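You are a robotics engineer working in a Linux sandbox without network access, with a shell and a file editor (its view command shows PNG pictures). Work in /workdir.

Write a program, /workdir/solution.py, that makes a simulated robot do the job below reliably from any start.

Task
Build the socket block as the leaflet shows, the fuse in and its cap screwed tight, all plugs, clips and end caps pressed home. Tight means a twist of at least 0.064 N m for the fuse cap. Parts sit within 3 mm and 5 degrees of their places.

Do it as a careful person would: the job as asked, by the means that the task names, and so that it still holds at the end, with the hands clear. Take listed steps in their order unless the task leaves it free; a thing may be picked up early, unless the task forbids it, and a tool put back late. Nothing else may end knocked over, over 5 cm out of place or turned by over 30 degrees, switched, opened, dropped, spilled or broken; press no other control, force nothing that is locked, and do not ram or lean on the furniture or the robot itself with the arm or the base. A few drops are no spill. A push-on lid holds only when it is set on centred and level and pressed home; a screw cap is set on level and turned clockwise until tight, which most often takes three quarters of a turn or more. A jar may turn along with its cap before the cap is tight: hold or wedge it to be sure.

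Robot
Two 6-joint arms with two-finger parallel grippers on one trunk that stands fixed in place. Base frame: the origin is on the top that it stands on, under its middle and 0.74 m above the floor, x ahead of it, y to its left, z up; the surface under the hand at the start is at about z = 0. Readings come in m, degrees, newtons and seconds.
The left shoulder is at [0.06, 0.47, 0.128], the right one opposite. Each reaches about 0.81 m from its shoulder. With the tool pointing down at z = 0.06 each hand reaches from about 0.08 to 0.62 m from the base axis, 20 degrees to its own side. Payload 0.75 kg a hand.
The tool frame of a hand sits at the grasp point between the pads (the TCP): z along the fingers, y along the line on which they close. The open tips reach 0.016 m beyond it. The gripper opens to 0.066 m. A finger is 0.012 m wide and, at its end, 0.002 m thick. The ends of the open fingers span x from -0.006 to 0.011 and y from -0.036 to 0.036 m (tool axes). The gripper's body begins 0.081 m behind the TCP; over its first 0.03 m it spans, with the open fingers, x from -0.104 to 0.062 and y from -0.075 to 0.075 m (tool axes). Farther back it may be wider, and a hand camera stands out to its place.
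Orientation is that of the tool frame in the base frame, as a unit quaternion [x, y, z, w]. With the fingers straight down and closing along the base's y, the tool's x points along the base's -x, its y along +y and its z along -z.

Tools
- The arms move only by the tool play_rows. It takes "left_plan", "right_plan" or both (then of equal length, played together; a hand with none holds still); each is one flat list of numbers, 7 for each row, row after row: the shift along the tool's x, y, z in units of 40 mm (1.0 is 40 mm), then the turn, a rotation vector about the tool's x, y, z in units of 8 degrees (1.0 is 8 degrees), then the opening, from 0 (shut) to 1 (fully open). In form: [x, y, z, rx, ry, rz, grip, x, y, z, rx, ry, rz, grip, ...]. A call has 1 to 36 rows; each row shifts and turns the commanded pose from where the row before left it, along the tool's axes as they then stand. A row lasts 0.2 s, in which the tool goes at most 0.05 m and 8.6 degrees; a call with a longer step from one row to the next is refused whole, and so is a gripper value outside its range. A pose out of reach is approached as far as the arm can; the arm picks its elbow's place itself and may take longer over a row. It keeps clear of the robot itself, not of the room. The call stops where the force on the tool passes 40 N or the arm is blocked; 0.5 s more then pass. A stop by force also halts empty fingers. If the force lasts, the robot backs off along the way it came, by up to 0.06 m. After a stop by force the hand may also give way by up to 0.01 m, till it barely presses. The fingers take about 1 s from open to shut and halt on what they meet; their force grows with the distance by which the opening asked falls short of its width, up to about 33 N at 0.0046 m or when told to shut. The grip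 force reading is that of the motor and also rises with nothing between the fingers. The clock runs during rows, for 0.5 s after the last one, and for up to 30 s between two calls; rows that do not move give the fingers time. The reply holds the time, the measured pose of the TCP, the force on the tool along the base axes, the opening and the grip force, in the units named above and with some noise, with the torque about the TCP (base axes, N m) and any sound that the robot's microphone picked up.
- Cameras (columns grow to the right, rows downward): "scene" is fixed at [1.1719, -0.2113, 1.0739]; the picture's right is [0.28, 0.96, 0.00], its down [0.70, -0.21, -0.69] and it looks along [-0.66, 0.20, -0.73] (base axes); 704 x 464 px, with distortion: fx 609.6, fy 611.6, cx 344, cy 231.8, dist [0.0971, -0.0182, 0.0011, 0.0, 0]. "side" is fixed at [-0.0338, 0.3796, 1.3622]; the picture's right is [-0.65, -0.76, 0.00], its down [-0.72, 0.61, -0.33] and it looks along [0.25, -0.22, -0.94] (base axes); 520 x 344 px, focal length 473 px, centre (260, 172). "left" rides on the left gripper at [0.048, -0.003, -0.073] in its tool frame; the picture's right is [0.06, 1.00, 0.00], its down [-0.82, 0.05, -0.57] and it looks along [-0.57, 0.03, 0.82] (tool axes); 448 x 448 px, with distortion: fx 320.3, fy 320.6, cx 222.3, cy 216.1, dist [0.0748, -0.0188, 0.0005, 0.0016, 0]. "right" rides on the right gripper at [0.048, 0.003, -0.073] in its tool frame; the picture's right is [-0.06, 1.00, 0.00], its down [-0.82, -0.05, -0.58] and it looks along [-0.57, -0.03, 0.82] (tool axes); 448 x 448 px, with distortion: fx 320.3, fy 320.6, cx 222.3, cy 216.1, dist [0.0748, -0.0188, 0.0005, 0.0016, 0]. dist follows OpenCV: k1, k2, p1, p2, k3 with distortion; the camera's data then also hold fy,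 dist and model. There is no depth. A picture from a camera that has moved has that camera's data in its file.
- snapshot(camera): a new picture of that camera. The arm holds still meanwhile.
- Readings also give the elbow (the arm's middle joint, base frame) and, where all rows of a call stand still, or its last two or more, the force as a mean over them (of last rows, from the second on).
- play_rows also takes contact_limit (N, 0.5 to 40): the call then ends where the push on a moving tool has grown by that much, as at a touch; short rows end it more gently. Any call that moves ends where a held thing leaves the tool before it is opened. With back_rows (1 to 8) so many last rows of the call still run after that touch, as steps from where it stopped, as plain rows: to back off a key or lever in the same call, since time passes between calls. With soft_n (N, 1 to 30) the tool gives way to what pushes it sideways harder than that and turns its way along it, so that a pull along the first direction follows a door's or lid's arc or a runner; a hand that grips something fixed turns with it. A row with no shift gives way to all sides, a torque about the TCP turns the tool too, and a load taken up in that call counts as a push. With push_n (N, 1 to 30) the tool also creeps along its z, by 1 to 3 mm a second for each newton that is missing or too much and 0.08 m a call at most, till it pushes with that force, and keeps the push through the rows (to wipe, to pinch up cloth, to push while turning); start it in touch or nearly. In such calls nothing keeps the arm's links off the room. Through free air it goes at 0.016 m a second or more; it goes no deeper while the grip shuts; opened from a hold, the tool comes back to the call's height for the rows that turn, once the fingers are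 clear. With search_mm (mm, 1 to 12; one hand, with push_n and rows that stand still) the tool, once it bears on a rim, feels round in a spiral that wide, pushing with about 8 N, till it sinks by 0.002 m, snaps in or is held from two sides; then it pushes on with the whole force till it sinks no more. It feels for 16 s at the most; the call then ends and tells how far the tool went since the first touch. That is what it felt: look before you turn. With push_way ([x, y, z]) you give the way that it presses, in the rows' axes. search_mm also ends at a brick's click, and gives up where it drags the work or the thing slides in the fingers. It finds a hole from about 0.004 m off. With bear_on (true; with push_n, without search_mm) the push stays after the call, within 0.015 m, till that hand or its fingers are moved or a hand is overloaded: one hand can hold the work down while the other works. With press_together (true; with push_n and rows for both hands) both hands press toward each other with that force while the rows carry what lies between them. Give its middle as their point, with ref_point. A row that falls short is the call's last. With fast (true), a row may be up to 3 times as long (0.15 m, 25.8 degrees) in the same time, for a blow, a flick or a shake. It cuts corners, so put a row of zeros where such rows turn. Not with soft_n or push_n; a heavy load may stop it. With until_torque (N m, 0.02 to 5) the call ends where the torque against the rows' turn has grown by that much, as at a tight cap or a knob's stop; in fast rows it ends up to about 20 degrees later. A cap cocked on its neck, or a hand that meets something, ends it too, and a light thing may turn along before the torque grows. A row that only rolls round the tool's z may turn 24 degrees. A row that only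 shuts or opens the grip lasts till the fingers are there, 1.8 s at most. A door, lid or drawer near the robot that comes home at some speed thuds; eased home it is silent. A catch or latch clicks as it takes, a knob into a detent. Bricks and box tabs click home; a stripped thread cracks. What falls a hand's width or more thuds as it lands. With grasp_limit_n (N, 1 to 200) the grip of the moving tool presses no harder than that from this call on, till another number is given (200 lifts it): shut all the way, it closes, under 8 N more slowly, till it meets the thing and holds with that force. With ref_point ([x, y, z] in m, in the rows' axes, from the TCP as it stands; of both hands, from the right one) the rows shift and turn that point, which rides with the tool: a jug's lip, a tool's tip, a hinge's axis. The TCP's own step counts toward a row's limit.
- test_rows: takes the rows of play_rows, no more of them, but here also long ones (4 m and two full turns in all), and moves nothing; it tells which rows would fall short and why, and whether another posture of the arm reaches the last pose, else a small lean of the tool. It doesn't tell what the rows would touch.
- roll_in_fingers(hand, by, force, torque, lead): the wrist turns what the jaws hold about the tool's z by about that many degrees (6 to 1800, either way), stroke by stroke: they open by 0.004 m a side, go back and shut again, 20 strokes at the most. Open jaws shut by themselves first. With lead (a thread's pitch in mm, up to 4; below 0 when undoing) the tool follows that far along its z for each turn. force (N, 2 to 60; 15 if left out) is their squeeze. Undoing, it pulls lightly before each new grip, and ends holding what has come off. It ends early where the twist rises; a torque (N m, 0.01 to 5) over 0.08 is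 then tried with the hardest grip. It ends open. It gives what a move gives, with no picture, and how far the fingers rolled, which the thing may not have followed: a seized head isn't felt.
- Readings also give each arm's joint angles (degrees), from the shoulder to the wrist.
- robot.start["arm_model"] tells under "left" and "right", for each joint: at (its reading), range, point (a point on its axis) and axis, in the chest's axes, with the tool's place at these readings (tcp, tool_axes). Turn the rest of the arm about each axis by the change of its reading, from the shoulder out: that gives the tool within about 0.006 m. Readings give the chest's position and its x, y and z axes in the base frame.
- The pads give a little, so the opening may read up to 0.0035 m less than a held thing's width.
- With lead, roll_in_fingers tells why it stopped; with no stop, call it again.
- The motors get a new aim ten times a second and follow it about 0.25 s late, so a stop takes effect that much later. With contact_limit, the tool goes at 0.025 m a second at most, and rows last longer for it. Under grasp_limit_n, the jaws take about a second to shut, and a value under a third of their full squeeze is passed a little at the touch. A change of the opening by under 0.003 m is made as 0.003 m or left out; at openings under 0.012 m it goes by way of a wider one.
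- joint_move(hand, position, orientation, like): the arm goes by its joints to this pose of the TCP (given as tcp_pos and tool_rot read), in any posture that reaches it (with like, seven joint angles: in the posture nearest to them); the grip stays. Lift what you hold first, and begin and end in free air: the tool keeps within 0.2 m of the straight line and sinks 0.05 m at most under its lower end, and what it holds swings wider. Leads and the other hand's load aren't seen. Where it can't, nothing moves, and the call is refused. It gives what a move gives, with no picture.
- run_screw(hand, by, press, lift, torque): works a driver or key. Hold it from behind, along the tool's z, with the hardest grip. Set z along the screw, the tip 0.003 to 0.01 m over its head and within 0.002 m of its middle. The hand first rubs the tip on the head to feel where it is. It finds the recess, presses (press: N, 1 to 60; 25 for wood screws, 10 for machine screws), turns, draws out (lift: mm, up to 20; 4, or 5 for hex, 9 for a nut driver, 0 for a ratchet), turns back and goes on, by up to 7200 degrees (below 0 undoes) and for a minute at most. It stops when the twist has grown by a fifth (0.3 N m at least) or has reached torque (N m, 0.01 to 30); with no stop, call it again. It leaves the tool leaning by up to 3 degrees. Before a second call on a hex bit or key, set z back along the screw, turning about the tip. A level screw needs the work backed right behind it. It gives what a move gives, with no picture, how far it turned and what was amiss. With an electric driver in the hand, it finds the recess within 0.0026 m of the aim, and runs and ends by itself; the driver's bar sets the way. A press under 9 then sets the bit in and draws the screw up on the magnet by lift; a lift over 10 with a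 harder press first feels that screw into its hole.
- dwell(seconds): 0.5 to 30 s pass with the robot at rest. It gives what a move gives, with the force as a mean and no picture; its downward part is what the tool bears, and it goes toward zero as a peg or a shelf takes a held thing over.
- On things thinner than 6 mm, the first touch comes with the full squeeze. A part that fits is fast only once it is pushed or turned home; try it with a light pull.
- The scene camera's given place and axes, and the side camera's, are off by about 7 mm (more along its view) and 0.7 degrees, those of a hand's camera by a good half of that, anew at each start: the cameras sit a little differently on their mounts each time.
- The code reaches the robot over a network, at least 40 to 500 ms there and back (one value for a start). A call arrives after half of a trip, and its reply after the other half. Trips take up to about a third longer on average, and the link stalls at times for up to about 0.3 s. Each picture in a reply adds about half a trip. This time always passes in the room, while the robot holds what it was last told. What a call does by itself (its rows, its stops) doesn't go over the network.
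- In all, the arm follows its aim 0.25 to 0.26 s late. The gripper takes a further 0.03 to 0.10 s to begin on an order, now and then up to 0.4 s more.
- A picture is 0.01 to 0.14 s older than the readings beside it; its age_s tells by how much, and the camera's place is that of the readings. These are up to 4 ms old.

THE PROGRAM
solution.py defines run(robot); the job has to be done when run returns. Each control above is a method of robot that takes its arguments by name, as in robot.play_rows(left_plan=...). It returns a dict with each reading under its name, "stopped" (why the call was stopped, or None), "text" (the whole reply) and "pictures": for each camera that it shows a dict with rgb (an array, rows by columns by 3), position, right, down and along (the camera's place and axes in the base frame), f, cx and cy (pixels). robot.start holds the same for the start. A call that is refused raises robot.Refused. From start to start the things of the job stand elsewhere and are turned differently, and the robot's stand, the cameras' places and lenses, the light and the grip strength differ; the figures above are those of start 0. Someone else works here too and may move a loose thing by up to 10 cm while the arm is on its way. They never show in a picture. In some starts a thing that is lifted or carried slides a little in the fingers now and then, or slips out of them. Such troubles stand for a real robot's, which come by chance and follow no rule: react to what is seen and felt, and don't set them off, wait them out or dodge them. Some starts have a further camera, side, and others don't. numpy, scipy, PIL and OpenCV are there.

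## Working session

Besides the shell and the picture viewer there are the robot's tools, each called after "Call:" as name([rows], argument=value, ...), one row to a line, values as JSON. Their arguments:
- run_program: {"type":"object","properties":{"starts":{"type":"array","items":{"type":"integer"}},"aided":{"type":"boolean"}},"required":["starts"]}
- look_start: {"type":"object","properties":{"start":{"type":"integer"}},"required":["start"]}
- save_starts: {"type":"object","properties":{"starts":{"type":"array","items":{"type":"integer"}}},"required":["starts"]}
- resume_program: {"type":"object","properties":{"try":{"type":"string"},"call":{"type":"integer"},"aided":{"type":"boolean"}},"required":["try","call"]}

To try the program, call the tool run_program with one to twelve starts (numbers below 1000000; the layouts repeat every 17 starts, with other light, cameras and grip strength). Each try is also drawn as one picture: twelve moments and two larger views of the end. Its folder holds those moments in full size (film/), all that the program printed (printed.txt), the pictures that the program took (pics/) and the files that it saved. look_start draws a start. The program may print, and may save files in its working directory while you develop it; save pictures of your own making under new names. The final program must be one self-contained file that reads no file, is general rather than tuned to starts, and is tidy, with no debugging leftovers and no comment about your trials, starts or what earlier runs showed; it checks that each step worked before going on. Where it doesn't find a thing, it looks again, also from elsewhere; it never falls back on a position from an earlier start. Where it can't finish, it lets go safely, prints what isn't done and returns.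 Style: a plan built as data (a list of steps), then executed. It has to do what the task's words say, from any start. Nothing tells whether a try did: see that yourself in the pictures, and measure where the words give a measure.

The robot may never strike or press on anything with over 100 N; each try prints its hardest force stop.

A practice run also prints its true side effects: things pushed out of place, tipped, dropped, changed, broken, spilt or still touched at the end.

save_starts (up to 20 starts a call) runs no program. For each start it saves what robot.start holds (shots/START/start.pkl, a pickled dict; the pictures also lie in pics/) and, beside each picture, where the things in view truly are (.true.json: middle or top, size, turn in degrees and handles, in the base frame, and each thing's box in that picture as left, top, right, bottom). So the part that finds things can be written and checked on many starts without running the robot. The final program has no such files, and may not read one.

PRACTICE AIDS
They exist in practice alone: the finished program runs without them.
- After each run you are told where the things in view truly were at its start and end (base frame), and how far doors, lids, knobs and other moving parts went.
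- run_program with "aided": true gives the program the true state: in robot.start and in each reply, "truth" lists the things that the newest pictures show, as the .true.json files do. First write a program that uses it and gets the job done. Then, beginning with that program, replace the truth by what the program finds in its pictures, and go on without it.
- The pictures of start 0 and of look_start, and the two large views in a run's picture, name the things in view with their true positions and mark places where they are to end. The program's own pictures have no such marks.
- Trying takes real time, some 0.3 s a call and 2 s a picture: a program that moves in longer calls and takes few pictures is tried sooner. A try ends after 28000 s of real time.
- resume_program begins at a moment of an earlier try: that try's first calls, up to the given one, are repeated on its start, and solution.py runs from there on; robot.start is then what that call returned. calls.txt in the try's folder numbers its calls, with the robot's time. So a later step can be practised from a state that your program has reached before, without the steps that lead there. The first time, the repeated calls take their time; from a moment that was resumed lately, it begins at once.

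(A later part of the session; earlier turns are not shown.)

```bash
cd /workdir; cat src/d_view.py src/e_calib.py src/f_arm.py
```

```text
# ---------------------------------------------------------------- pictures and fitting

class View:
    """One picture, its lens, and the best estimate of its camera's pose."""

    def __init__(self, picture):
        self.image = cv2.GaussianBlur(np.asarray(picture["rgb"]).astype(np.float32), (0, 0), 0.6)
        self.height, self.width = self.image.shape[:2]
        self.f = np.array([picture["f"], picture.get("fy", picture["f"])], float)
        self.centre = np.array([picture["cx"], picture["cy"]], float)
        self.dist = np.array(picture.get("dist", np.zeros(5)), float)
        u, _, vt = np.linalg.svd(np.c_[picture["right"], picture["down"], picture["along"]])
        self.read = pose(u @ vt, 1000 * np.array(picture["position"], float))
        self.pose = self.read
        self.free = np.zeros((self.height, self.width), np.uint8)
        self.free[3:-3, 3:-3] = 1
        self.cache, self.blockers = {}, []

    def project(self, points, camera=None):
        """Pixels and depths of points."""
        camera = self.pose if camera is None else camera
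        local = (points - camera[:3, 3]) @ camera[:3, :3]
        depth = np.maximum(local[..., 2], 1.0)
        x, y = local[..., 0] / depth, local[..., 1] / depth
        k1, k2, p1, p2 = self.dist[:4]
        r2 = np.minimum(x * x + y * y, 1.5)
        k = 1 + r2 * (k1 + k2 * r2)
        xy = np.clip(x * y, -1, 1)
        u = x * k + 2 * p1 * xy + p2 * (r2 + 2 * np.minimum(x * x, 1.5))
        v = y * k + 2 * p2 * xy + p1 * (r2 + 2 * np.minimum(y * y, 1.5))
        return np.stack([u, v], -1) * self.f + self.centre, depth

    def rays(self, pixels):
        K = np.array([[self.f[0], 0, self.centre[0]], [0, self.f[1], self.centre[1]], [0, 0, 1]])
        flat = cv2.undistortPoints(np.asarray(pixels, float).reshape(-1, 1, 2), K, self.dist)[:, 0]
        return np.c_[flat, np.ones(len(flat))] @ self.pose[:3, :3].T

    def at_height(self, pixels, z):
        d = self.rays(pixels)
        return self.pose[:3, 3] + d * ((z - self.pose[2, 3]) / np.minimum(d[:, 2], -1e-3))[:, None]

    def shows(self, pixels):
        """Which pixels lie in the picture and clear of the fingers."""
        u = np.clip(np.round(pixels[..., 0]), 0, self.width - 1).astype(int)
        v = np.clip(np.round(pixels[..., 1]), 0, self.height - 1).astype(int)
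        return self.free[v, u] > 0

    def mask_fingers(self, mount, width):
        outline = np.array([(8, 0, 16), (8, 2, 16), (13.6, 14, -12), (15, 80, -12), (-40, 80, -50), (-27.5, 7, -55), (-1.9, 0, 16)])
        for side in (-1, 1):
            points = (outline + (0, width / 2, 0)) * (1, side, 1)
            dense = np.concatenate([np.linspace(a, b, 8) for a, b in zip(points, np.roll(points, -1, 0))])
            polygon = np.round(self.project(dense, mount)[0]).astype(np.int32)
            cv2.fillPoly(self.free, [polygon], 0)
            cv2.polylines(self.free, [polygon], True, 0, 7)

    def sample(self, pixels, image=None):
        pixels = np.asarray(pixels, np.float32)
        flat = pixels.reshape(-1, 2)
        rows = -(-len(flat) // 512)
        padded = np.zeros((rows * 512, 2), np.float32)
        padded[:len(flat)] = flat
        out = cv2.remap(self.image if image is None else image, padded.reshape(rows, 512, 2), None,
                        cv2.INTER_LINEAR, borderMode=cv2.BORDER_REPLICATE)
        return out.reshape(rows * 512, -1)[:len(flat)].reshape(pixels.shape[:-1] + out.shape[2:])


class Trace:
    """The edge points of one body that a view should show, and the picture's edges that go with them."""

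    def __init__(self, view, camera, shape, T, blockers=()):
        eye = camera[:3, 3]
        local, weight, outward = shape.facing(apply(inv(T), eye))
        points = apply(T, local)
        pixels, depth = view.project(points, camera)
        keep = np.flatnonzero((weight > 0) & (depth > 20) & view.shows(pixels))
        keep = keep[~hidden(points[keep], eye, [(shape, T), *blockers, *view.blockers])]
        along = view.project(points[keep] + 0.1 * shape.t[keep] @ T[:3, :3].T, camera)[0] - pixels[keep]
        size = np.linalg.norm(along, axis=1) * 10 * shape.length[keep]
        self.view, self.index, self.local, self.pixels = view, keep, local[keep], pixels[keep]
        self.along = unit(along)
        self.normal = self.along[:, ::-1] * (1, -1)
        self.weight = weight[keep] * np.minimum(size / 5, 1.5)
        outer = view.project(points[keep] + 0.1 * outward[keep] @ T[:3, :3].T, camera)[0] - self.pixels
        self.outline = outward[keep].any(1)
        self.normal[(outer * self.normal).sum(1) < 0] *= -1
        self.offset = self.strength = np.zeros(len(keep))

    def search(self, span):
        """Finds the likeliest edge within span pixels along each point's normal."""
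        if not len(self.index):
            return self
        steps = np.arange(-span - 2, span + 3, dtype=float)
        line = self.pixels[:, None, :] + steps[None, :, None] * self.normal[:, None, :]
        taps = line[:, :, None, :] + np.array([-1.6, 0, 1.6])[:, None] * self.along[:, None, None, :]
        profile = self.view.sample(taps).mean(2)
        slope = np.linalg.norm(profile[:, 2:] - profile[:, :-2], axis=2)
        contrast = slope / (profile[:, 1:-1].mean(2) + 60) * self.view.shows(line[:, 1:-1])
        mid, before, after = slope[:, 1:-1], slope[:, :-2], slope[:, 2:]
        peak = (mid >= before) & (mid > after) & (contrast[:, 1:-1] > 0.03)
        merit = np.minimum(contrast[:, 1:-1], 0.3) ** 0.6 * np.exp(-0.5 * (steps[2:-2] / (0.6 * span)) ** 2) * peak
        rows, best = np.arange(len(merit)), merit.argmax(1)
        a, b, c = before[rows, best], mid[rows, best], after[rows, best]
        self.offset = steps[2:-2][best] + np.clip(0.5 * (a - c) / np.minimum(a - 2 * b + c, -1e-6), -0.5, 0.5)
        self.strength = np.clip(contrast[rows, best + 1] / 0.12, 0, 1) * peak[rows, best]
        return self

    def equations(self, camera, T):
        """Misses in pixels, and their change with a step of the body and with one of the camera."""
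        points = apply(T, self.local)
        pixels, depth = self.view.project(points, camera)
        miss = ((pixels - self.pixels) * self.normal).sum(1) - self.offset
        flat = (pixels - self.view.centre) / self.view.f
        g = np.c_[self.normal, -(self.normal * flat).sum(1)] * (self.view.f[0] / depth)[:, None] @ camera[:3, :3].T
        by_body = np.c_[g, np.radians(np.cross(points - T[:3, 3], g))]
        by_camera = -np.c_[g, np.radians(np.cross(points - camera[:3, 3], g))]
        return miss, by_body, by_camera

    def support(self, tolerance=1.2):
        """The length of edge that the picture confirms, in points of weight one."""
        return float((self.weight * np.minimum(1, 2 * self.strength) * np.exp(-0.5 * (self.offset / tolerance) ** 2)).sum())


def spread(*sigmas):
    return np.diag(np.square(np.array(sigmas, float)))


def carried(cov, source, target):
    """The covariance of a step about the point source, as one about the point target."""
    M = np.eye(6)
    M[:3, 3:] = np.radians(np.cross(np.eye(3), target - source)).T
    return M @ cov @ M.T


class Node:
    """A pose that a fit may change: it starts at its prior, and without a covariance it is fixed."""

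    def __init__(self, T, cov=None, prior=None):
        self.T, self.cov = T, cov
        self.prior = T if prior is None else prior
        self.info = None if cov is None else np.linalg.inv(cov)
        self.support = self.expected = 0.0

    @property
    def share(self):
        return self.support / max(self.expected, 1.0)


def fit(terms, spans=(8, 5, 3, 2), blockers=()):
    """Lays the edges of bodies on those in pictures. A term is (view, camera node, shape, body node)."""
    nodes = list({id(n): n for term in terms for n in (term[1], term[3]) if n.info is not None}.values())
    slot = {id(n): slice(6 * i, 6 * i + 6) for i, n in enumerate(nodes)}
    H = np.eye(6 * len(nodes))
    for span in (*spans, None):
        traces = []
        for view, camera, shape, body in terms:
            others = [(s, b.T) for v, _, s, b in terms if v is view and s is not shape]
            traces.append(Trace(view, camera.T, shape, body.T, [*others, *blockers]).search(span or 3))
        for scale in (0.7, 0.4, 0.3) if span and nodes else ():
            H, b = np.zeros_like(H), np.zeros(len(H))
            for node in nodes:
                s = slot[id(node)]
                H[s, s] += node.info
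                b[s] += node.info @ gap(node.prior, node.T)
            for trace, (_, camera, _, body) in zip(traces, terms):
                miss, by_body, by_camera = trace.equations(camera.T, body.T)
                w = trace.weight * trace.strength / (1 + (miss / (scale * span)) ** 2) ** 2 / (0.6 + 0.1 * span * span)
                moving = [(slot[id(n)], J) for n, J in ((body, by_body), (camera, by_camera)) if id(n) in slot]
                for s, J in moving:
                    b[s] -= J.T @ (w * miss)
                    for s2, J2 in moving:
                        H[s, s2] += (J.T * w) @ J2
            step = np.linalg.solve(H, b)
            for node in nodes:
                node.T = moved(node.T, step[slot[id(node)]])
    cov = np.linalg.inv(H)
    for node in {id(n): n for term in terms for n in (term[1], term[3])}.values():
        mine = [t for t, term in zip(traces, terms) if node is term[1] or node is term[3]]
        node.support, node.expected = sum(t.support() for t in mine), sum(t.weight.sum() for t in mine)
        if id(node) in slot:
            node.cov = cov[slot[id(node)], slot[id(node)]]
    return traces


def edge_maps(view):
    """Edge contrast of the picture in eight directions, widened for a coarse search."""
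    if "edges" not in view.cache:
        image = cv2.GaussianBlur(view.image, (0, 0), 0.8)
        gx, gy = cv2.Sobel(image, -1, 1, 0) / 4, cv2.Sobel(image, -1, 0, 1) / 4
        xx, xy, yy = (gx * gx).sum(2), (gx * gy).sum(2), (gy * gy).sum(2)
        contrast = np.minimum(np.sqrt(xx + yy) / (image.mean(2) + 60), 0.2) / 0.2
        direction = np.arctan2(2 * xy, xx - yy)
        maps = []
        for k in range(8):
            layer = contrast * np.maximum(np.cos(direction - k * np.pi / 4), 0) ** 3 * view.free
            layer = cv2.GaussianBlur(cv2.dilate(layer.astype(np.float32), np.ones((3, 3))), (0, 0), 1.2)
            maps.append(layer - 0.7 * cv2.blur(layer, (25, 25)))
        view.cache["edges"] = np.array(maps) * view.free
    return view.cache["edges"]


def best_shifts(view, traces, radius, count=1):
    """The shifts in pixels that best lay the traces on the picture's edges, as (merit, shift)."""
    pixels, normal, weight = (np.concatenate([getattr(t, k) for t in traces]) for k in ("pixels", "normal", "weight"))
    if weight.sum() < 5:
        return []
    maps = np.pad(edge_maps(view), ((0, 0), (radius, radius), (radius, radius)))
    layer = np.round(np.arctan2(normal[:, 1], normal[:, 0]) * 8 / np.pi).astype(int) % 8
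    total = np.zeros((2 * radius + 1, 2 * radius + 1), np.float32)
    for (u, v), k, w in zip(np.round(pixels).astype(int), layer, weight):
        total += w * maps[k, v:v + 2 * radius + 1, u:u + 2 * radius + 1]
    out = []
    for _ in range(count):
        v, u = np.unravel_index(total.argmax(), total.shape)
        out.append((float(total[v, u] / weight.sum()), np.array([u - radius, v - radius], float)))
        cv2.circle(total, (int(u), int(v)), 6, -1e3, -1)
    return out


def find_camera(view, camera, cov, bodies, blockers=()):
    """The camera's pose from fixed bodies, searched widely round a guess."""
    guesses = []
    for roll, lift in itertools.product((-5, -2.5, 0, 2.5, 5), (-12, 0, 12)):
        trial = shift(z=lift) @ camera @ turn(EZ, roll)
        traces = [Trace(view, trial, s, T, [b for b in [*bodies, *blockers] if b[0] is not s]) for s, T in bodies]
        for merit, (du, dv) in best_shifts(view, traces, 60, 2):
            guesses.append((merit, trial @ pose(rotv(np.degrees([dv, -du, 0]) / (1.15 * view.f[0])))))
    best = Node(camera, cov)
    for _, guess in sorted(guesses, key=lambda g: -g[0])[:5]:
        node = Node(guess, cov, camera)
        fit([(view, node, s, Node(T)) for s, T in bodies], (10, 7, 5, 3), blockers)
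        if node.support > best.support:
            best = node
    return best


# ---------------------------------------------------------------- calibration

class Trouble(Exception):
    """A step did not go as planned."""


class Slip(Trouble):
    """A part has left the fingers."""


class Calibration:
    """A Kalman filter for the gap between what the arms read and where the cameras see them.

    Each arm has joint offsets, the give of its joints under load, a step of its tool and a step of its base.
    """
    SIGMAS = np.array([2.5] * 6 + [0, 0.1, 0.1, 0.3, 0.3, 0] + [1, 1, 1, 0.4, 0.4, 0.4] + [1.5, 1.5, 1.5, 0.3, 0.3, 0.3])
    NOISE = spread(0.25, 0.25, 0.25, 0.07, 0.07, 0.07)

    def __init__(self, base):
        self.base = base
        self.state = np.zeros((2, len(self.SIGMAS)))
        self.forget()

    def forget(self):
        """Keeps the estimate as a first guess, but no longer trusts it."""
        self.cov = np.diag(np.tile(self.SIGMAS, 2) ** 2)
        self.loosen(12, 1.0, 1.0)

    def loosen(self, slide, twist, height=0.0):
        """Allows for a move of the board."""
        n = len(self.SIGMAS)
        common = np.zeros((2 * n, 6))
        common[n - 6:n] = common[-6:] = np.eye(6)
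        self.cov += common @ spread(slide, slide, height, 0, 0, twist) @ common.T

    def frames(self, x):
        return pose(rotv(x[21:]), x[18:21]) @ self.base, pose(rotv(x[15:18]), x[12:15])

    def place(self, arm, q, x=None):
        """Where the tool truly is at these joint readings."""
        x = self.state[arm.index] if x is None else x
        base, tool = self.frames(x)
        return base @ arm.chain.forward(q + x[:6] + x[6:12] * arm.chain.loads(q))[0] @ tool

    def solve(self, arm, T):
        """The joint readings at which the tool truly is at T."""
        x = self.state[arm.index]
        base, tool = self.frames(x)
        q = arm.chain.inverse(inv(base) @ T @ inv(tool)) - x[:6]
        return q - x[6:12] * arm.chain.loads(q - x[6:12] * arm.chain.loads(q))

    def camera(self, arm, q):
        """The camera's expected pose as a node, and how that changes with the state."""
        x = self.state[arm.index]
        T = self.place(arm, q) @ arm.mount
        H = np.zeros((6,) + self.state.shape)
        for k, step in enumerate(0.01 * np.eye(len(x))):
            H[:, arm.index, k] = 100 * gap(self.place(arm, q, x + step) @ arm.mount, T)
        H = H.reshape(6, -1)
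        return Node(T, H @ self.cov @ H.T + self.NOISE), H

    def learn(self, node, H):
        """Takes in a camera's node after it was fitted to its picture."""
        gain = self.cov @ H.T @ node.info
        self.state += (gain @ gap(node.T, node.prior)).reshape(self.state.shape)
        self.cov -= gain @ (inv(node.info) - node.cov) @ gain.T


def finger_edges(side):
    edges = Shape(1.0)
    outline = [(13.6, 14 * side, -12), (8, 2 * side, 16)], [(8, 0, 16), (-1.9, 0, 16)], [(-1.9, 0, 16), (-20.3, 5.05 * side, -35)]
    for a, b in outline:
        edges.edge(a, b, EX - EZ)
    return edges.done()


def find_mount(view, given, width):
    """The hand camera's true place on its gripper, from the outline of the open fingers."""
    fingers = [(finger_edges(side), Node(shift(0, side * width / 2))) for side in (-1, 1)]
    cov = spread(4, 3, 5, 0.25, 0.25, 0.25)
    dark = copy.copy(view)
    lit = np.repeat(view.image.max(2)[:, :, None] > 82, 3, 2)
    dark.image = cv2.GaussianBlur(200 * lit.astype(np.float32), (0, 0), 1.0)
    tries = [Node(shift(*offset) @ given, cov, given) for offset in itertools.product((-4, 0, 4), repeat=3)]
    for node in tries:
        fit([(dark, node, *finger) for finger in fingers], (20, 14, 10, 7, 4))
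    node = Node(max(tries, key=lambda n: n.support).T, cov, given)
    fit([(view, node, *finger) for finger in fingers], (4, 3, 2, 2))
    return node


def find_base(view):
    """The base frame's pose in the board's frame, from the scene camera's picture."""
    guesses = []
    for x, y, yaw in itertools.product(range(250, 400, 45), range(-120, 200, 40), (-6, -3, 0, 3, 6)):
        camera = inv(shift(x, y) @ turn(EZ, yaw)) @ view.read
        traces = [Trace(view, camera, shape, np.eye(4)) for shape in (BOARD, RAIL)]
        for merit, offset in best_shifts(view, traces, 16):
            view.pose = camera
            middle = view.project(np.zeros((1, 3)))[0]
            guesses.append((merit, shift(*-view.at_height(middle + offset, 0)[0]) @ camera))
    tries = []
    for _, camera in sorted(guesses, key=lambda g: -g[0])[:8]:
        cov = carried(spread(20, 20, 1, 0.1, 0.1, 3), np.zeros(3), camera[:3, 3]) + spread(8, 8, 8, 0.7, 0.7, 0.7)
        tries.append(Node(camera, cov))
        fit([(view, tries[-1], shape, Node(np.eye(4))) for shape in (BOARD, RAIL)], (8, 6, 4, 3, 2))
    view.pose = max(tries, key=lambda n: n.support).T
    board = view.read @ inv(view.pose)
    x, y, _ = board[:3, 3]
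    return inv(shift(x, y) @ turn(EZ, heading(board[:3, 0])))


# ---------------------------------------------------------------- one arm

OPEN = 66.0


def read_pose(reply, hand):
    return pose(Rotation.from_quat(reply[hand + "_tool_rot"]).as_matrix(), 1000 * np.array(reply[hand + "_tcp_pos"], float))


class Arm:
    """Drives one arm in joint space, against the play that friction gives each joint."""
    PLAY = np.array([0.12, 0.7, 0.4, 0.13, 0.2, 0.13])
    PLAY_PER_LOAD = np.array([0, 0.05, 0, 0, 0, 0])
    SAG, SAG_PER_LOAD = np.array([0, 1.0, 0, 0, 0, 0]), np.array([0, -0.22, 0, 0, 0, 0])
    STIFFNESS = np.array([0.75, 4.6, 3.96, 0.175, 0.65, 0.18])
    WAIST = 76.2

    def __init__(self, robot, hand, calibration):
        start = robot.start
        self.robot, self.hand, self.calibration = robot, hand, calibration
        self.index, self.side = HANDS.index(hand), 1 if hand == "left" else -1
        self.chain = Chain(start["arm_model"][hand], pose(np.array(start["chest axes"], float).T,
                                                          1000 * np.array(start["chest position"], float)))
        self.limits = self.chain.limits + (6, -6)
        self.limits[0], self.limits[2, 0], self.limits[4, 0] = (2 - self.WAIST, self.WAIST - 2), 14, 14
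        self.sounds, self.partner = collections.Counter(), None
        self.note(start)
        self.command, self.opening = self.reading, OPEN
        self.centre, self.slack = np.zeros(6), self.PLAY
        view = View(start["pictures"][hand])
        self.given_mount = inv(self.reading) @ view.read
        self.mount = find_mount(view, self.given_mount, self.width).T
        self.held = None
        self.parked = self.adrift = False

    def take(self, reply):
        self.note(reply)
        self.partner.note(reply)

    def note(self, reply):
        self.reply = reply
        self.sounds.update(re.findall("snap|pop|crack", str(reply.get("heard"))))
        self.reading = read_pose(reply, self.hand)
        self.q = self.chain.inverse(self.reading)
        self.width = 1000 * reply[self.hand + "_width"]

    @property
    def tool(self):
        return self.place(self.q)

    @property
    def load(self):
        """The pose of the part in the hand."""
        return self.tool @ inv(self.held.grasp)

    def place(self, q):
        return self.calibration.place(self, q)

    def solve(self, T):
        """The joint readings for a true pose of the tool; NaN where the arm cannot take it."""
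        q = self.calibration.solve(self, T)
        inside = ((q > self.limits[:, 0]) & (q < self.limits[:, 1])).all(-1)
        return np.where(inside[..., None], q, np.nan)

    def offset(self, q, way):
        """How far the joints' aim must lie from q for them to get there going this way."""
        loads = self.chain.loads(q)
        return self.centre + self.SAG + self.SAG_PER_LOAD * loads + way * (self.slack + self.PLAY_PER_LOAD * np.abs(loads))

    def send(self, commands, **options):
        """Plays commanded poses, one row each; returns why the robot stopped, or None."""
        rows, poses, last = [], [], self.command
        for T in commands:
            step = gap(T, last)
            count = max(1, int(np.ceil(max(norm(step[:3]) / 48, norm(step[3:]) / 8.3))))
            for goal in [moved(last, step * (k + 1) / count) for k in range(count)]:
                local = inv(last) @ goal
                rows.append([*local[:3, 3] / 40, *logv(local) / 8, self.opening / OPEN])
                poses.append(goal)
                last = goal
        for k in range(0, len(rows), 36):
            plan = [float(v) for row in rows[k:k + 36] for v in row]
            self.take(self.robot.play_rows(**{self.hand + "_plan": plan}, **options))
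            self.command = poses[k:k + 36][-1]
            stopped = self.reply["stopped"] or next((key for key in self.reply if "out of reach" in key), None)
            if stopped:
                log("STOPPED", self.hand, stopped)
                self.lose_aim()
            self.check_hold("left the tool" in str(stopped))
            self.partner.check_hold()
            if stopped:
                return stopped
        return None

    def check_hold(self, gone=False):
        """Raises if a part has left the shut fingers."""
        part = self.held
        if part is not None and self.opening == 0 and (gone or self.width < 0.55 * 2 * part.kind.half.min()):
            part.lose(self.load)
            self.held = None
            raise Slip(f"the {part.name} slipped out of the {self.hand} hand")

    def lose_aim(self):
        """Notes that the robot may have changed the aims of both arms by itself."""
        for arm in (self, self.partner):
            arm.command, arm.adrift, arm.centre = arm.reading, True, np.zeros(6)

    def regain_aim(self):
        """Tells the robot its aim outright; for free air only."""
        T = self.chain.forward(self.q + self.offset(self.q, 0))[0]
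        with contextlib.suppress(self.robot.Refused):
            self.take(self.robot.joint_move(hand=self.hand, position=(T[:3, 3] / 1000).tolist(), like=self.reply[self.hand + "_joint angles"],
                                            orientation=Rotation.from_matrix(T[:3, :3]).as_quat().tolist()))
            self.command, self.adrift = T, False

    def follow(self, path, still=0, force=None, against_play=1):
        """Takes the joints along a path, pressing with a force in newtons if one is given.

        against_play tells which joints are helped over their friction. After a move through free air the
        joints' offsets are measured anew.
        """
        commands, anchor = [], self.q
        for q in path:
            anchor = np.clip(anchor, q - 0.12, q + 0.12)
            way = against_play * (q - anchor) / 0.12
            aim = q + self.offset(q, way) + (0 if force is None else self.lead(q, force))
            aim[0] = np.clip(aim[0], -self.WAIST, self.WAIST)
            commands.append(self.chain.forward(aim)[0])
        self.parked = False
        stopped = self.send(commands + commands[-1:] * still)
        note(way=way, force=force, goal=path[-1])
        if force is None and not stopped:
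            error = np.clip(path[-1] - self.q, -1, 1)
            self.centre = np.clip(0.95 * self.centre + 0.6 * error, -1.3, 1.3)
            self.slack = np.clip(self.slack + 0.06 * way * error, 0.5 * self.PLAY, 2 * self.PLAY)
        return stopped

    def lead(self, q, force):
        """How far the joints' aim must lie ahead of them for the tool to press with this force."""
        local = self.calibration.base[:3, :3].T @ force
        return np.degrees(self.chain.jacobian(q)[:3].T @ local) / 1000 / self.STIFFNESS

    def grip(self, opening, **options):
        self.opening = float(np.clip(opening, 12.5, OPEN)) if opening else 0.0
        self.send([self.command], **options)

    def spaced(self, stops, pace=40.0, twist=8.0):
        """Joint angles along straight joint moves through the stops, at most pace apart."""
        path = []
        for a, b in zip(stops, stops[1:]):
            T = self.chain.forward(np.linspace(a, b, 7))[0]
            steps = np.array([gap(B, A) for A, B in zip(T, T[1:])])
            count = 6 * max(np.linalg.norm(steps[:, :3], axis=1).max() / pace, np.linalg.norm(steps[:, 3:], axis=1).max() / twist)
            path += list(np.linspace(a, b, int(count) + 2)[1:])

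    def line(self, T, pace=10.0):
        """Joint angles along a straight move of the tool, as far as the arm reaches."""
        start = self.tool
        step = gap(T, start)
        count = int(max(norm(step[:3]) / pace, norm(step[3:]) / 5)) + 1
        path = self.calibration.solve(self, np.array([moved(start, step * (k + 1) / count) for k in range(count)]))
        path = path[np.cumsum(~(path[:, 2] > 8)) == 0]
        return path if len(path) else np.array([self.q])

    def settle(self, T, tolerance=0.6, tries=5, slack=(1, 1, 1)):
        """Brings the tool onto T by small corrections, unless something holds it back; slack widens the tolerance by axis."""
        before = np.inf
        for k in range(tries):
            error = gap(T, self.tool)
            if max(norm(error[:3] / slack), 0.5 * norm(error[3:])) < tolerance * (1 + 0.15 * k):
                break
            if k > 1 and norm(error[:3]) > max(2.5, 0.8 * before) and error[:3] @ last[:3] > 0.8 * before ** 2:
                log("  BLOCKED", self.hand, error, self.reply[self.hand + "_ft_force"])
                self.centre = np.zeros(6)
                self.relax()
                return False
            before, last = norm(error[:3]), error
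            self.follow(self.line(T, 40))
        return True

    def relax(self):
        self.follow([self.q], force=np.zeros(3))

    def solids(self, q=None):
        """The gripper and the forearm as obstacles."""
        q = self.q if q is None else q
        T = self.place(q)
        base = self.calibration.frames(self.calibration.state[self.index])[0]
        points = apply(base, self.chain.forward(q)[1])
        out = [solid.at(T) for solid in make_gripper(round(self.width))]
        for a, b in ((points[1], points[2]), (points[2], points[4])):
            out.append(Solid(corners((-45, -45, -40), (45, 45, norm(b - a) + 30))).at(pose(axes(b - a, np.cross(EZ, b - a)), a)))
        return out

    def snap(self):
        """A picture from the hand camera, with the fingers masked, and the joint readings that go with it."""
        reply = self.robot.snapshot(camera=self.hand)
        view = View(reply["pictures"][self.hand])
        view.blockers = [] if self.partner.parked else [(Hand(self.partner.width), self.partner.tool)]
        view.arm, view.q, view.opening = self, self.chain.inverse(view.read @ inv(self.given_mount)), self.width
        view.mask_fingers(self.mount, self.width)
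        self.q = view.q
        return view
```

```bash
cd /workdir; cat src/g_find.py src/h_cell.py
```

```text
# ---------------------------------------------------------------- finding parts

# A tint is (log red/green, log blue/green, log brightness) in a picture that is balanced on the board's wood.
# A colour runs through three tints, from shade to glare, with a spread in hue and one in brightness.
COLOURS = {
    "table": ((-0.1, -0.12, 4.8), (-0.1, -0.11, 5.1), (-0.1, -0.11, 5.25), 0.03, 0.12),
    "board": ((0.24, -0.31, 4.5), (0.23, -0.32, 4.84), (0.22, -0.32, 4.95), 0.03, 0.12),
    "pine": ((0.27, -0.49, 4.12), (0.19, -0.39, 5.08), (0.13, -0.28, 5.3), 0.03, 0.12),
    "metal": ((0.03, -0.05, 4.7), (0, 0, 5.4), (-0.06, 0.09, 5.66), 0.03, 0.12),
    "seam": ((-0.1, -0.11, 4.9), (0.2, -0.3, 4.8), (0.02, -0.04, 5.3), 0.04, 0.25),
    "black": ((0.19, -0.24, 3.56), (0, 0, 4.17), (0.02, -0.02, 4.54), 0.035, 0.2),
    "grey": ((0.07, -0.09, 4.14), (0.02, -0.04, 4.7), (-0.01, 0, 5.12), 0.03, 0.12),
    "white": ((0.08, -0.12, 4.86), (0.01, -0.04, 5.4), (-0.02, 0, 5.55), 0.03, 0.12),
    "cream": ((0.11, -0.24, 4.71), (0.04, -0.14, 5.35), (0.02, -0.1, 5.45), 0.03, 0.2),
    "red": ((1.01, -0.38, 4.04), (0.89, -0.11, 4.8), (0.35, -0.05, 5.11), 0.05, 0.15),
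    "blue": ((-0.16, 0.28, 3.99), (-0.42, 0.43, 4.77), (-0.09, 0.18, 5.05), 0.035, 0.17),
    "green": ((-0.38, -0.49, 3.94), (-0.48, -0.36, 4.74), (-0.17, -0.17, 5.1), 0.04, 0.13),
    "yellow": ((0.22, -1.58, 4.69), (0.17, -1.12, 4.96), (0.14, -0.7, 5.16), 0.035, 0.25),
    "orange": ((0.74, -1.17, 3.86), (0.54, -0.65, 4.49), (0.42, -0.43, 4.9), 0.045, 0.3),
    "purple": ((0.31, 0.18, 4.2), (0.35, 0.52, 4.3), (0.24, 0.47, 4.9), 0.035, 0.16),
    "pink": ((0.56, 0, 4.5), (0.6, 0.13, 4.75), (0.42, 0.16, 5.3), 0.035, 0.14),
    "teal": ((-0.8, -0.08, 4.2), (-0.7, 0, 4.8), (-0.35, -0.01, 5.05), 0.04, 0.16),
}
GROUNDS = ("table", "board", "pine", "metal", "seam")
SEAM, CLUTTER = 4, 5
BINS = np.array([(-1.5, 0.03, 100), (-1.8, 0.03, 90), (2.8, 0.14, 21)])


def tints(rgb):
    rgb = rgb + 8
    return np.log(np.stack([rgb[..., 0] / rgb[..., 1], rgb[..., 2] / rgb[..., 1], rgb.mean(-1)], -1))


@functools.lru_cache(maxsize=None)
def density(colour):
    """How likely each bin is for a colour."""
    grid = np.stack(np.meshgrid(*(lo + step * (np.arange(n) + 0.5) for lo, step, n in BINS), indexing="ij"), -1).reshape(-1, 3)
    shade, plain, glare, hue, brightness = COLOURS[colour]
    sigmas, total = np.array([hue, hue, brightness]), 0
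    for mean in [*np.linspace(shade, plain, 5), *np.linspace(plain, glare, 5)]:
        d2 = (((grid - mean) / sigmas) ** 2).sum(1)
        total = total + (1 + d2 / 8) ** -5.5 + 0.015 * (1 + d2 / 48) ** -5.5
    return (0.1 * total / sigmas.prod()).astype(np.float32)


@functools.lru_cache(maxsize=None)
def evidence_table(colour):
    """From -1 to 1 for each ground and bin: how much a pixel speaks for a part of this colour."""
    own = density(colour)
    rest = 0.15 * np.max([density(c) for c in COLOURS if c != colour and c not in GROUNDS], axis=0) + 1.0
    table, board, pine, metal, seam = (density(ground) for ground in GROUNDS)
    rows = []
    for behind in (table, board + 0.1 * pine, pine + 0.1 * board, metal, seam + 0.3 * (table + board + pine)):
        rows.append((own - 2 * behind - 0.4 * rest) / (own + 2 * behind + rest))
    return np.array(rows + [np.minimum(rows[0], 0.2) * 0.5])


def silhouette(view, solid, mask, value):
    """Paints a solid's outline into the mask."""
    points = solid.points
    if norm(solid.hi - solid.lo) > 120:
        points = np.concatenate([np.linspace(a, b, 12) for a, b in itertools.combinations(points, 2)])
    pixels, depth = view.project(points)
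    pixels = pixels[depth > 12]
    if len(pixels) > 2:
        cv2.fillConvexPoly(mask, cv2.convexHull(np.round(np.clip(pixels, -2000, 2000) * 4).astype(np.int32)), value, cv2.LINE_8, 2)


def paint(view, rail, clutter, white):
    """Notes for each pixel what lies behind it on the bare bench, and its balanced colour; returns the balance."""
    ground = np.full((view.height, view.width), CLUTTER, np.uint8)
    for kind, solids in ((0, [TABLE]), (1, BOARD.solids[:1]), (2, BOARD.solids[1:]), (3, [s.at(rail) for s in RAIL.solids]), (CLUTTER, clutter)):
        for solid in solids:
            silhouette(view, solid, ground, kind)
    sample = view.image[::4, ::4][((ground == 1) & (view.free > 0))[::4, ::4]]
    if len(sample):
        ratios = np.log((sample[:, :2] + 8) / (sample[:, 1:] + 8))
        sample = sample[((ratios > 0.03) & (ratios < 0.7)).all(1)]
    if len(sample) > 60:
        wood = np.median(sample, axis=0)
        share = 1.0 if white is None else len(sample) / (len(sample) + 1500)
        white = wood if white is None else wood ** share * white ** (1 - share)
    if white is not None:
        index = np.clip((tints(view.image * np.float32((150, 118, 84) / white)) - BINS[:, 0]) / BINS[:, 1], 0, BINS[:, 2] - 1).astype(int)
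        view.bins = np.ravel_multi_index(tuple(np.moveaxis(index, -1, 0)), tuple(BINS[:, 2].astype(int))).astype(np.int32)
    view.ground = np.where((cv2.morphologyEx(ground, cv2.MORPH_GRADIENT, np.ones((3, 3))) > 0) & (ground != CLUTTER), SEAM, ground)
    return white


class Evidence:
    """What a view says of one colour, leaving out what known bodies explain."""

    def __init__(self, view, colour, known=()):
        self.view = view
        self.open = view.free.copy()
        for shape, T in (*known, *view.blockers):
            for solid in shape.solids:
                silhouette(view, solid.at(T), self.open, 0)
        raw = evidence_table(colour)[view.ground, view.bins]
        self.map = np.where(self.open > 0, raw, 0).astype(np.float32)
        self.outline = copy.copy(view)
        self.outline.image = cv2.GaussianBlur(np.repeat(100 * (1 + raw[:, :, None]), 3, 2).astype(np.float32), (0, 0), 1.0)

    def seen(self, point, radius):
        """The share of a ball round the point that the picture shows."""
        ring = point + radius * np.array([(0, 0, 0), (1, 0, 0), (-1, 0, 0), (0, 1, 0), (0, -1, 0)]) @ self.view.pose[:3, :3].T
        pixels, depth = self.view.project(ring)
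        return float((self.view.shows(pixels) & (depth > 30)).mean())

    def cover(self, shape, T):
        """The sum of evidence within the body's outline, and the outline's area, in square millimetres."""
        mask = np.zeros(self.map.shape, np.uint8)
        for solid in shape.solids:
            silhouette(self.view, solid.at(T), mask, 1)
        scale = (self.view.project(T[:3, 3])[1] / self.view.f[0]) ** 2
        return scale * float(self.map[mask > 0].sum()), scale * float((mask & self.open).sum())


SEARCH = np.stack(np.meshgrid(np.arange(-280, 330, 4.0), np.arange(-540, 552, 4.0), (8, 18, 30, 46, 75), indexing="ij"), -1)


def likely_spots(kind, evidences, count):
    """Places where several pictures agree on the part's colour, the strongest first."""
    total, weight = np.zeros(SEARCH.shape[:3], np.float32), np.zeros(SEARCH.shape[:3], np.float32)
    radius = 0.5 * np.sort(kind.half)[:2].mean()
    for e in evidences:
        if "search" not in e.view.cache:
            pixels, depth = e.view.project(SEARCH)
            index = np.flatnonzero(e.view.shows(pixels) & (depth > 50) & (depth < 480))
            e.view.cache["search"] = index, pixels.reshape(-1, 2)[index].astype(np.float32), float(np.median(np.r_[depth.ravel()[index], 300]))
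        index, pixels, depth = e.view.cache["search"]
        if len(index):
            blurred = cv2.GaussianBlur(np.dstack([e.map, e.open.astype(np.float32)]), (0, 0), radius * e.view.f[0] / depth)
            values = e.view.sample(pixels, blurred)
            total.ravel()[index] += values[:, 0]
            weight.ravel()[index] += values[:, 1]
    merit = total / (weight + 1.0)
    flat, spots = merit.max(2), []
    for _ in range(count):
        i, j = np.unravel_index(flat.argmax(), flat.shape)
        if flat[i, j] < -0.05 + 0.15 * bool(spots):
            break
        spots.append(SEARCH[i, j, merit[i, j].argmax()])
        cv2.circle(flat, (int(j), int(i)), int((kind.half.max() + 8) / 4), -1, -1)
    return spots


def clearest(evidences, point, radius, count):
    """The pictures that show a place best, from differing sides."""
    rated = [(e.seen(point, radius) ** 2 / norm(e.view.pose[:3, 3] - point), e, unit(e.view.pose[:3, 3] - point)) for e in evidences]
    rated, chosen = [r for r in rated if r[0] > 0.3 / 600], []
    while rated and len(chosen) < count:
        best = max(rated, key=lambda r: r[0] * min([1] + [0.3 + 2 * norm(r[2] - c[2]) for c in chosen]))
        chosen.append(best)
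        rated = [r for r in rated if r is not best]
    return [c[1] for c in chosen]


@functools.lru_cache(maxsize=None)
def box_attitudes():
    """Orientations of a box that differ in outline, and which of them lie flat on a face."""
    ups = [(EX, True), (EY, True), (EZ, True)]
    for k in np.arange(40) + 0.5:
        z, a = k / 40, np.pi * (k * 0.618 % 1)
        ups.append((np.array([np.sqrt(1 - z * z) * np.cos(a), np.sqrt(1 - z * z) * np.sin(a), z]), False))
    for (a, b), tilt in itertools.product(itertools.permutations(np.eye(3), 2), (14, 30)):
        ups.append((np.cos(np.radians(tilt)) * a + np.sin(np.radians(tilt)) * b, False))
    found = [(rot(EZ, yaw) @ axes(up, (0.3, 0.5, 0.8)).T, flat) for up, flat in ups for yaw in (range(0, 180, 10) if flat else range(0, 360, 20))]
    return np.array([f[0] for f in found]), np.array([f[1] for f in found])


def rough_poses(kind, evidences, spot, count):
    """Poses of the part's body near a spot whose outlines best cover its colour in the pictures."""
    turns, flat = box_attitudes()
    pitch = max(1.2, norm(kind.half) / 11)
    inner, outer = int(norm(kind.half) / pitch) + 1, 9
    cells = pitch * np.array(list(itertools.product(range(-inner, inner + 1), repeat=2)), np.float32)
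    offsets = pitch * np.array(list(itertools.product(range(-5, 6), range(-5, 6), range(-5, 6))))
    total = np.zeros((len(turns), len(offsets)), np.float32)
    for e in evidences:
        frame = axes(spot - e.view.pose[:3, 3], EY)
        line = pitch * np.arange(-inner - outer, inner + outer + 1)
        plane = spot + line[:, None, None] * frame[:, 0] + line[None, :, None] * frame[:, 1]
        pixels, depth = e.view.project(plane)
        patch = e.view.sample(pixels, cv2.GaussianBlur(e.map, (0, 0), 0.4 * pitch * e.view.f[0] / depth.mean()))
        windows = np.lib.stride_tricks.sliding_window_view(patch, (2 * inner + 1,) * 2).reshape(-1, len(cells))
        edges = (frame.T @ turns)[:, :2] * kind.half
        normals = np.stack([-edges[:, 1], edges[:, 0]], -1)
        widths = np.abs(normals @ edges).sum(2) + 1e-6
        inside = (np.abs((normals / widths[:, :, None]).astype(np.float32) @ cells.T) <= 1).all(1)
        i, j = np.clip(np.round(offsets @ frame[:, :2] / pitch).astype(int) + outer, 0, 2 * outer).T
        total += (inside.astype(np.float32) @ windows.T)[:, i * (2 * outer + 1) + j]
    lowest = spot[2] + offsets[:, 2] - (np.abs(turns[:, 2]) @ kind.half)[:, None]
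    total = np.where(lowest > -pitch, total * np.where(flat, 1.04, 1.0)[:, None], -np.inf)
    merits, poses = total.max(1), []
    for k in np.argsort(-merits)[:150]:
        boxy = turns[k] * kind.half ** 2 @ turns[k].T
        if all(norm(boxy - other) > 0.12 * norm(kind.half) ** 2 * max(np.ptp(kind.half) / kind.half.max(), 0.1) for other, _ in poses):
            poses.append((boxy, pose(turns[k], spot + offsets[total[k].argmax()])))
        if len(poses) == count:
            break
    return [T for _, T in poses]


LOOSE, FLAT = spread(5, 5, 5, 10, 10, 10), spread(5, 5, 0.1, 0.1, 0.1, 10)


def mark_contrast(kind, T, view, blockers):
    """How much brighter the bright points of the part's mark are than the dark ones, or 0 where they do not show."""
    points, eye = apply(T, kind.mark.reshape(-1, 3)), view.pose[:3, 3]
    pixels = view.project(points)[0]
    facing = unit(eye - points[0]) @ T[:3, 2] * np.sign(kind.mark[0, 0, 2])
    if facing < 0.3 or not view.shows(pixels).all() or hidden(points, eye, blockers).any():
        return 0.0
    mark, opposite = view.sample(pixels).reshape(2, -1).mean(1) + 8
    return float(np.clip(np.log(mark / opposite), -0.3, 0.3))


class Sighting:
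    """A pose of a part, fitted to pictures and rated by them."""

    def __init__(self, kind, T, evidences, blockers, spans=(3, 2), cov=LOOSE):
        self.kind, self.node = kind, Node(T, cov)
        self.traces = fit([(e.view, Node(e.view.pose), kind.shape, self.node) for e in evidences], spans, blockers)
        self.T = self.node.T
        covers = np.array([e.cover(kind.shape, self.T) for e in evidences])
        self.fill = 0.4 if kind.colour == "metal" else covers[:, 0].sum() / max(covers[:, 1].sum(), 1)
        self.edges = self.node.share
        self.quality = self.fill + 2 * self.edges
        self.merit = self.node.support - 0.4 * self.node.expected + 0.04 * covers[:, 0].sum()
        if kind.mark is not None:
            self.merit += 60 * sum(mark_contrast(kind, self.T, e.view, blockers) for e in evidences)


def outlined(kind, T, evidences, blockers):
    """The pose at which the part's body best follows the border of its colour."""
    node = Node(T, LOOSE)
    fit([(e.outline, Node(e.view.pose), kind.hull, node) for e in evidences], (6, 4, 3), blockers)
    return node


def resting(kind, T):
    """The pose at which the part lies flat on the board or the table, if that is near T."""
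    k = np.abs(T[2, :3]).argmax()
    up = T[:3, k] * np.sign(T[2, k])
    level = min((0.0, BOARD_TOP), key=lambda z: abs(z + kind.half[k] - T[2, 3]))
    if angle_between(up, EZ) < 12 and abs(level + kind.half[k] - T[2, 3]) < 4:
        return pose(rotv(unit(np.cross(up, EZ)) * angle_between(up, EZ)) @ T[:3, :3], (*T[:2, 3], level + kind.half[k]))
    return None


def refined(kind, T, evidences, blockers, spans=(3, 2)):
    """A sighting near T; one that lies flat is preferred where it explains the pictures as well."""
    free = Sighting(kind, T, evidences, blockers, spans)
    flat = resting(kind, free.T)
    if flat is not None:
        flat = Sighting(kind, flat, evidences, blockers, spans, FLAT)
        if flat.merit > free.merit - 0.03 * free.node.expected:
            return flat
    return free


def identify(kind, T, evidences, blockers):
    """The likeliest way round that the part lies in this place; its lead over the next is noted."""
    turns = [R for R in kind.lookalikes if not kind.stands or R[2, 2] > 0 or abs(T[2, 2]) < 0.8]
    tries = [Sighting(kind, T @ pose(R), evidences, blockers, (4, 3) if np.abs(np.abs(R) @ kind.half - kind.half).max() > 1 else (3,))
             for R in turns]
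    tries.sort(key=lambda s: -s.merit)
    best = refined(kind, tries[0].T, evidences, blockers)
    best.lead = min([tries[0].merit - s.merit for s in tries[1:] if not kind.agree(s.T, best.T)], default=100)
    return best


def examine(kind, evidences, spot, blockers):
    """The best sighting of a part near a spot."""
    chosen = clearest(evidences, spot, norm(kind.half), 5)
    if len(chosen) < 2:
        return None
    nodes = [outlined(kind, T, chosen, blockers) for T in rough_poses(kind, chosen, spot, 4)]
    best = max(nodes, key=lambda n: sum(e.cover(kind.hull, n.T)[0] for e in chosen) * (0.5 + n.share))
    return identify(kind, best.T, chosen, blockers)


def search(kind, views, known, near=None):
    """The best sighting of a part that is none of the known bodies, or None."""
    evidences = [Evidence(view, kind.colour, known) for view in views]
    best = None
    for spot in likely_spots(kind, evidences, 4):
        found = examine(kind, evidences, spot, [*known, (BOARD, np.eye(4))])
        if found and (best is None or found.quality > best.quality):
            best = found
        if best and best.quality > 2.1:
            break
    return best


# ---------------------------------------------------------------- the work cell: seeing and moving

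# Where the left camera looks (x, y) and which way it faces; the right one mirrors that.
SURVEY = ((180, 420, 150), (120, 180, 120), (-120, 180, 90), (0, 180, 60), (-60, 300, 0), (-120, 90, 0), (0, 420, -60),
          (180, 420, -90), (-120, 420, -90), (60, 150, -90), (120, 300, -180))
RAIL_PLAY = np.array([1.6, 1.4, 0.6])


@functools.lru_cache(maxsize=None)
def gripper_skin(width, sweep=0.0):
    """Points on the gripper, and the room that each needs beyond the fingertips'."""
    solids = make_gripper(width, sweep)
    spacings = (4, 13, 4, 13, 22, 18, 40)
    skins = [solid.skin(spacing) for solid, spacing in zip(solids, spacings)]
    return np.concatenate(skins), np.concatenate([np.full(len(s), min(0.4 * (d - 4), 7)) for s, d in zip(skins, spacings)])


class Part:
    """One part of the kit: T is its pose where it rests, grasp the tool's pose in its frame while it is held."""

    def __init__(self, name):
        self.name, self.kind = name, KINDS[name]
        self.T = self.grasp = self.last = self.carrier = None
        self.sure = self.placed = self.snapped = self.fast = False
        self.failures = []

    @property
    def body(self):
        return self.kind.shape, self.T

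    def solids(self):
        return [solid.at(self.T) for solid in self.kind.shape.solids]

    def lose(self, T):
        """Notes that the part was last at T and is no longer known to be anywhere."""
        self.last, self.T = T[:3, 3], None
        self.sure = self.placed = self.snapped = self.fast = False


class Cell:
    """Both arms, and what is known of the table."""

    def __init__(self, robot):
        self.robot = robot
        self.calibration = Calibration(find_base(View(robot.start["pictures"]["scene"])))
        self.arms = [Arm(robot, hand, self.calibration) for hand in HANDS]
        self.arms[0].partner, self.arms[1].partner = self.arms[::-1]
        self.rail = np.eye(4)
        self.parts = []
        self.white = dict.fromkeys(HANDS)
        self.clutter = make_surroundings() + [solid.at(self.calibration.base) for solid in make_robot_feet()]
        self.keep_outs = [solid.at(self.calibration.base) for solid in make_keep_outs()]

    def resting(self, but=()):
        return [part for part in self.parts if part.T is not None and part not in but]

    def obstacles(self, arm=None, but=()):
        """All that stands on the table, and the other arm if one is named."""
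        solids = BOARD.solids + [solid.at(self.rail) for solid in RAIL.solids] + self.clutter + self.keep_outs
        return sum((part.solids() for part in self.resting(but)), solids + (arm.partner.solids() if arm else []))

    def bodies(self, but=()):
        """The parts, at rest or in a hand, as (shape, pose)."""
        held = [(arm.held.kind.shape, arm.load) for arm in self.arms if arm.held is not None and arm.held not in but]
        return [part.body for part in self.resting(but)] + held

    def room(self, arm, path, solids):
        """The clearance of the hand and its load at each of the joint angles."""
        points, pad = gripper_skin(round(max(arm.width, arm.opening)))
        if arm.held is not None:
            load = apply(inv(arm.held.grasp), arm.held.kind.skin)
            points, pad = np.r_[points, load], np.r_[pad, np.zeros(len(load))]
        return (clearance(apply(arm.place(path), points), solids) - pad).min(-1)

    def detours(self, arm, tools, many):
        """Yields stops to go by between two poses of the tool, the plainest first."""
        yield []
        for lift in (25, 60, 110, 170):
            a, b = (arm.solve(shift(z=tools[:, 2, 3].max() + lift - T[2, 3]) @ T) for T in tools)
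            yield from ([a], [b], [a, b])
        (a, b), rest = arm.solve(tools @ shift(z=-60)), self.rest(arm)
        yield from ([a], [b], [a, b], [rest], [a, rest], [rest, b], [a, rest, b])
        for steps in np.random.default_rng(0).uniform((-90, -90, 0), (90, 90, 150), (150 * many, 2, 3)):
            yield [arm.solve(shift(*step) @ T @ shift(z=-25)) for step, T in zip(steps, tools)]

    def route(self, arm, goal, margin=14, many=False):
        """Stops of a free way from the arm's joints to the goal's, or None."""
        solids = self.obstacles(arm)
        ends = np.array([arm.q, goal])
        tools = arm.place(ends)
        wanted = np.minimum(self.room(arm, ends, solids) - 1, margin)
        for vias in self.detours(arm, tools, many):
            stops = [arm.q, *vias, goal]
            if not np.isnan(stops).any():
                path = arm.spaced(stops, 16, 7)
                away = np.linalg.norm(arm.place(path)[:, None, :3, 3] - tools[:, :3, 3], axis=2)
                if (self.room(arm, path, solids) > np.minimum((wanted + 0.15 * away).min(1), margin)).all():
                    return stops
        return None

    def travel(self, arm, goal, still=1):
        """Takes an arm to joint angles through free air; the other arm makes way if it can."""
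        if np.isnan(goal).any():
            raise Trouble(f"the {arm.hand} arm does not reach")
        for _ in range(2):
            if arm.adrift:
                arm.regain_aim()
            stops, other = self.route(arm, goal), arm.partner
            if stops is None and not other.parked and other.held is None and self.route(other, self.rest(other)):
                self.park(other)
                stops = self.route(arm, goal)
            stops = stops or self.route(arm, goal, 14, True) or self.route(arm, goal, 5, True)
            if stops is None:
                raise Trouble(f"no free way for the {arm.hand} arm")
            if arm.follow(arm.spaced(stops), still):
                raise Trouble(f"the {arm.hand} arm met something")
            if np.abs(arm.q - goal).max() < 4:
                return
            log("ADRIFT", arm.hand, arm.q - goal)
            arm.adrift, arm.centre = True, np.zeros(6)
        raise Trouble(f"the {arm.hand} arm does not get where it is sent")

    def rest(self, arm):
        return np.array([-22.0 * arm.side, -88, 80, 0, 98, 0])

    def park(self, arm):
        if not arm.parked:
            self.travel(arm, self.rest(arm), 0)
            arm.parked = True

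    def register(self, view, guess=None, wide=False):
        """Fits the picture's camera to the board and the rail, from what the readings lead one to expect."""
        node, H = self.calibration.camera(view.arm, view.q)
        blockers = self.bodies()
        if wide:
            guess = find_camera(view, node.T, node.cov, [(BOARD, np.eye(4)), (RAIL, self.rail)], blockers).T
        node.T = node.T if guess is None else guess
        node.rail = Node(self.rail, spread(0.4, 0.4, 0.01, 0.01, 0.01, 0.12))
        fit([(view, node, BOARD, Node(np.eye(4))), (view, node, RAIL, node.rail)], (6, 4, 3, 2), blockers)
        error = gap(node.T, node.prior)
        node.surprise = float(np.sqrt(error @ node.info @ error))
        node.trusted = node.support > 25 and node.share > 0.45 and node.surprise < 6
        return node, H

    def recapture(self, view):
        """Registers a picture on the guess that the board has been pushed; None if that does not explain it."""
        cov = self.calibration.cov.copy()
        self.calibration.loosen(8, 1.0)
        node, H = self.register(view, wide=True)
        log("recapture", node, gap(node.T, node.prior))
        if node.trusted and node.share > 0.6:
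            return node, H
        self.calibration.cov = cov
        return None

    def locate(self, view, guess=None):
        """Sets the picture's camera pose, and learns from it."""
        node, H = self.register(view)
        if guess is not None:
            node = max(node, self.register(view, guess)[0], key=lambda n: n.support * n.trusted)
        elif node.expected > 150 and not node.trusted:
            node, H = self.recapture(view) or (node, H)
        if node.trusted:
            self.calibration.learn(node, H)
        if node.trusted and guess is None and node.rail.share > 0.5:
            x, y, yaw = np.clip(gap(node.rail.T, np.eye(4))[[0, 1, 5]], -RAIL_PLAY, RAIL_PLAY)
            self.rail = shift(x, y) @ turn(EZ, yaw)
        view.node, view.pose = node, node.T if node.trusted else node.prior
        return view

    def develop(self, view):
        self.white[view.arm.hand] = paint(view, self.rail, self.clutter, self.white[view.arm.hand])
        return view

    def calibrate(self, views):
        """Finds the arms' errors from pictures of which no camera pose is known yet, the clearest first."""
        found = [(view, self.register(view, wide=True)[0]) for view in views]
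        found.sort(key=lambda pair: -pair[1].share * min(pair[1].support, 300))
        for view, node in found:
            self.locate(view, node.T)
        for _ in range(2):
            self.calibration.forget()
            for view, _ in found:
                self.locate(view, view.pose)

    def sights(self, arm, point, distance, leans):
        """Joint angles that show the point above the fingertips, with the ways that the camera faces and the tool's leans."""
        ray = apply(arm.mount, distance * unit(np.array([0, -0.28, 1])))
        bearings, leans = np.array(list(itertools.product(range(-180, 180, 10), leans))).T
        T = np.tile(np.eye(4), (len(leans), 1, 1))
        T[:, :3, :3] = spins(2, bearings) @ spins(1, -leans) @ DOWN
        T[:, :3, 3] = point - T[:, :3, :3] @ ray
        q = arm.solve(T)
        reached = ~np.isnan(q).any(1)
        return q[reached], bearings[reached], leans[reached]

    def look_from(self, arm, choices):
        """A picture from the first of these joint angles that is free, or None."""
        solids = self.obstacles(arm)
        for q in itertools.islice((q for q in choices if self.room(arm, q, solids) > 14), 25):
            if self.route(arm, q) is not None:
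                self.travel(arm, q, 2)
                return arm.snap()
        return None

    def look(self, arm, point, distance, bearing, lean=0):
        arm.opening = OPEN
        q, bearings, leans = self.sights(arm, np.asarray(point, float), distance, (0, 15, -15, 30, 45))
        return self.look_from(arm, q[np.argsort(np.abs(wrap(bearings - bearing)) + 3 * np.abs(leans - lean))])

    def survey(self):
        """Pictures of the whole table from both hands."""
        views = []
        for arm in self.arms:
            self.park(arm.partner)
            views += filter(None, [self.look(arm, (x, y * arm.side, BOARD_TOP), 340, bearing * arm.side, -15) for x, y, bearing in SURVEY])
            self.park(arm)
        self.calibrate(views)
        return [self.develop(view) for view in views]

    def find_all(self, parts, views):
        for part in parts:
            found = search(part.kind, views, self.bodies())
            part.T = found.T if found and found.quality > 1.3 else None
        for part in parts:
            if part.T is not None:
                known = self.bodies([part])
                evidences = clearest([Evidence(view, part.kind.colour, known) for view in views], part.T[:3, 3], norm(part.kind.half), 8)
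                part.T = identify(part.kind, part.T, evidences, [*known, (BOARD, np.eye(4))]).T
```

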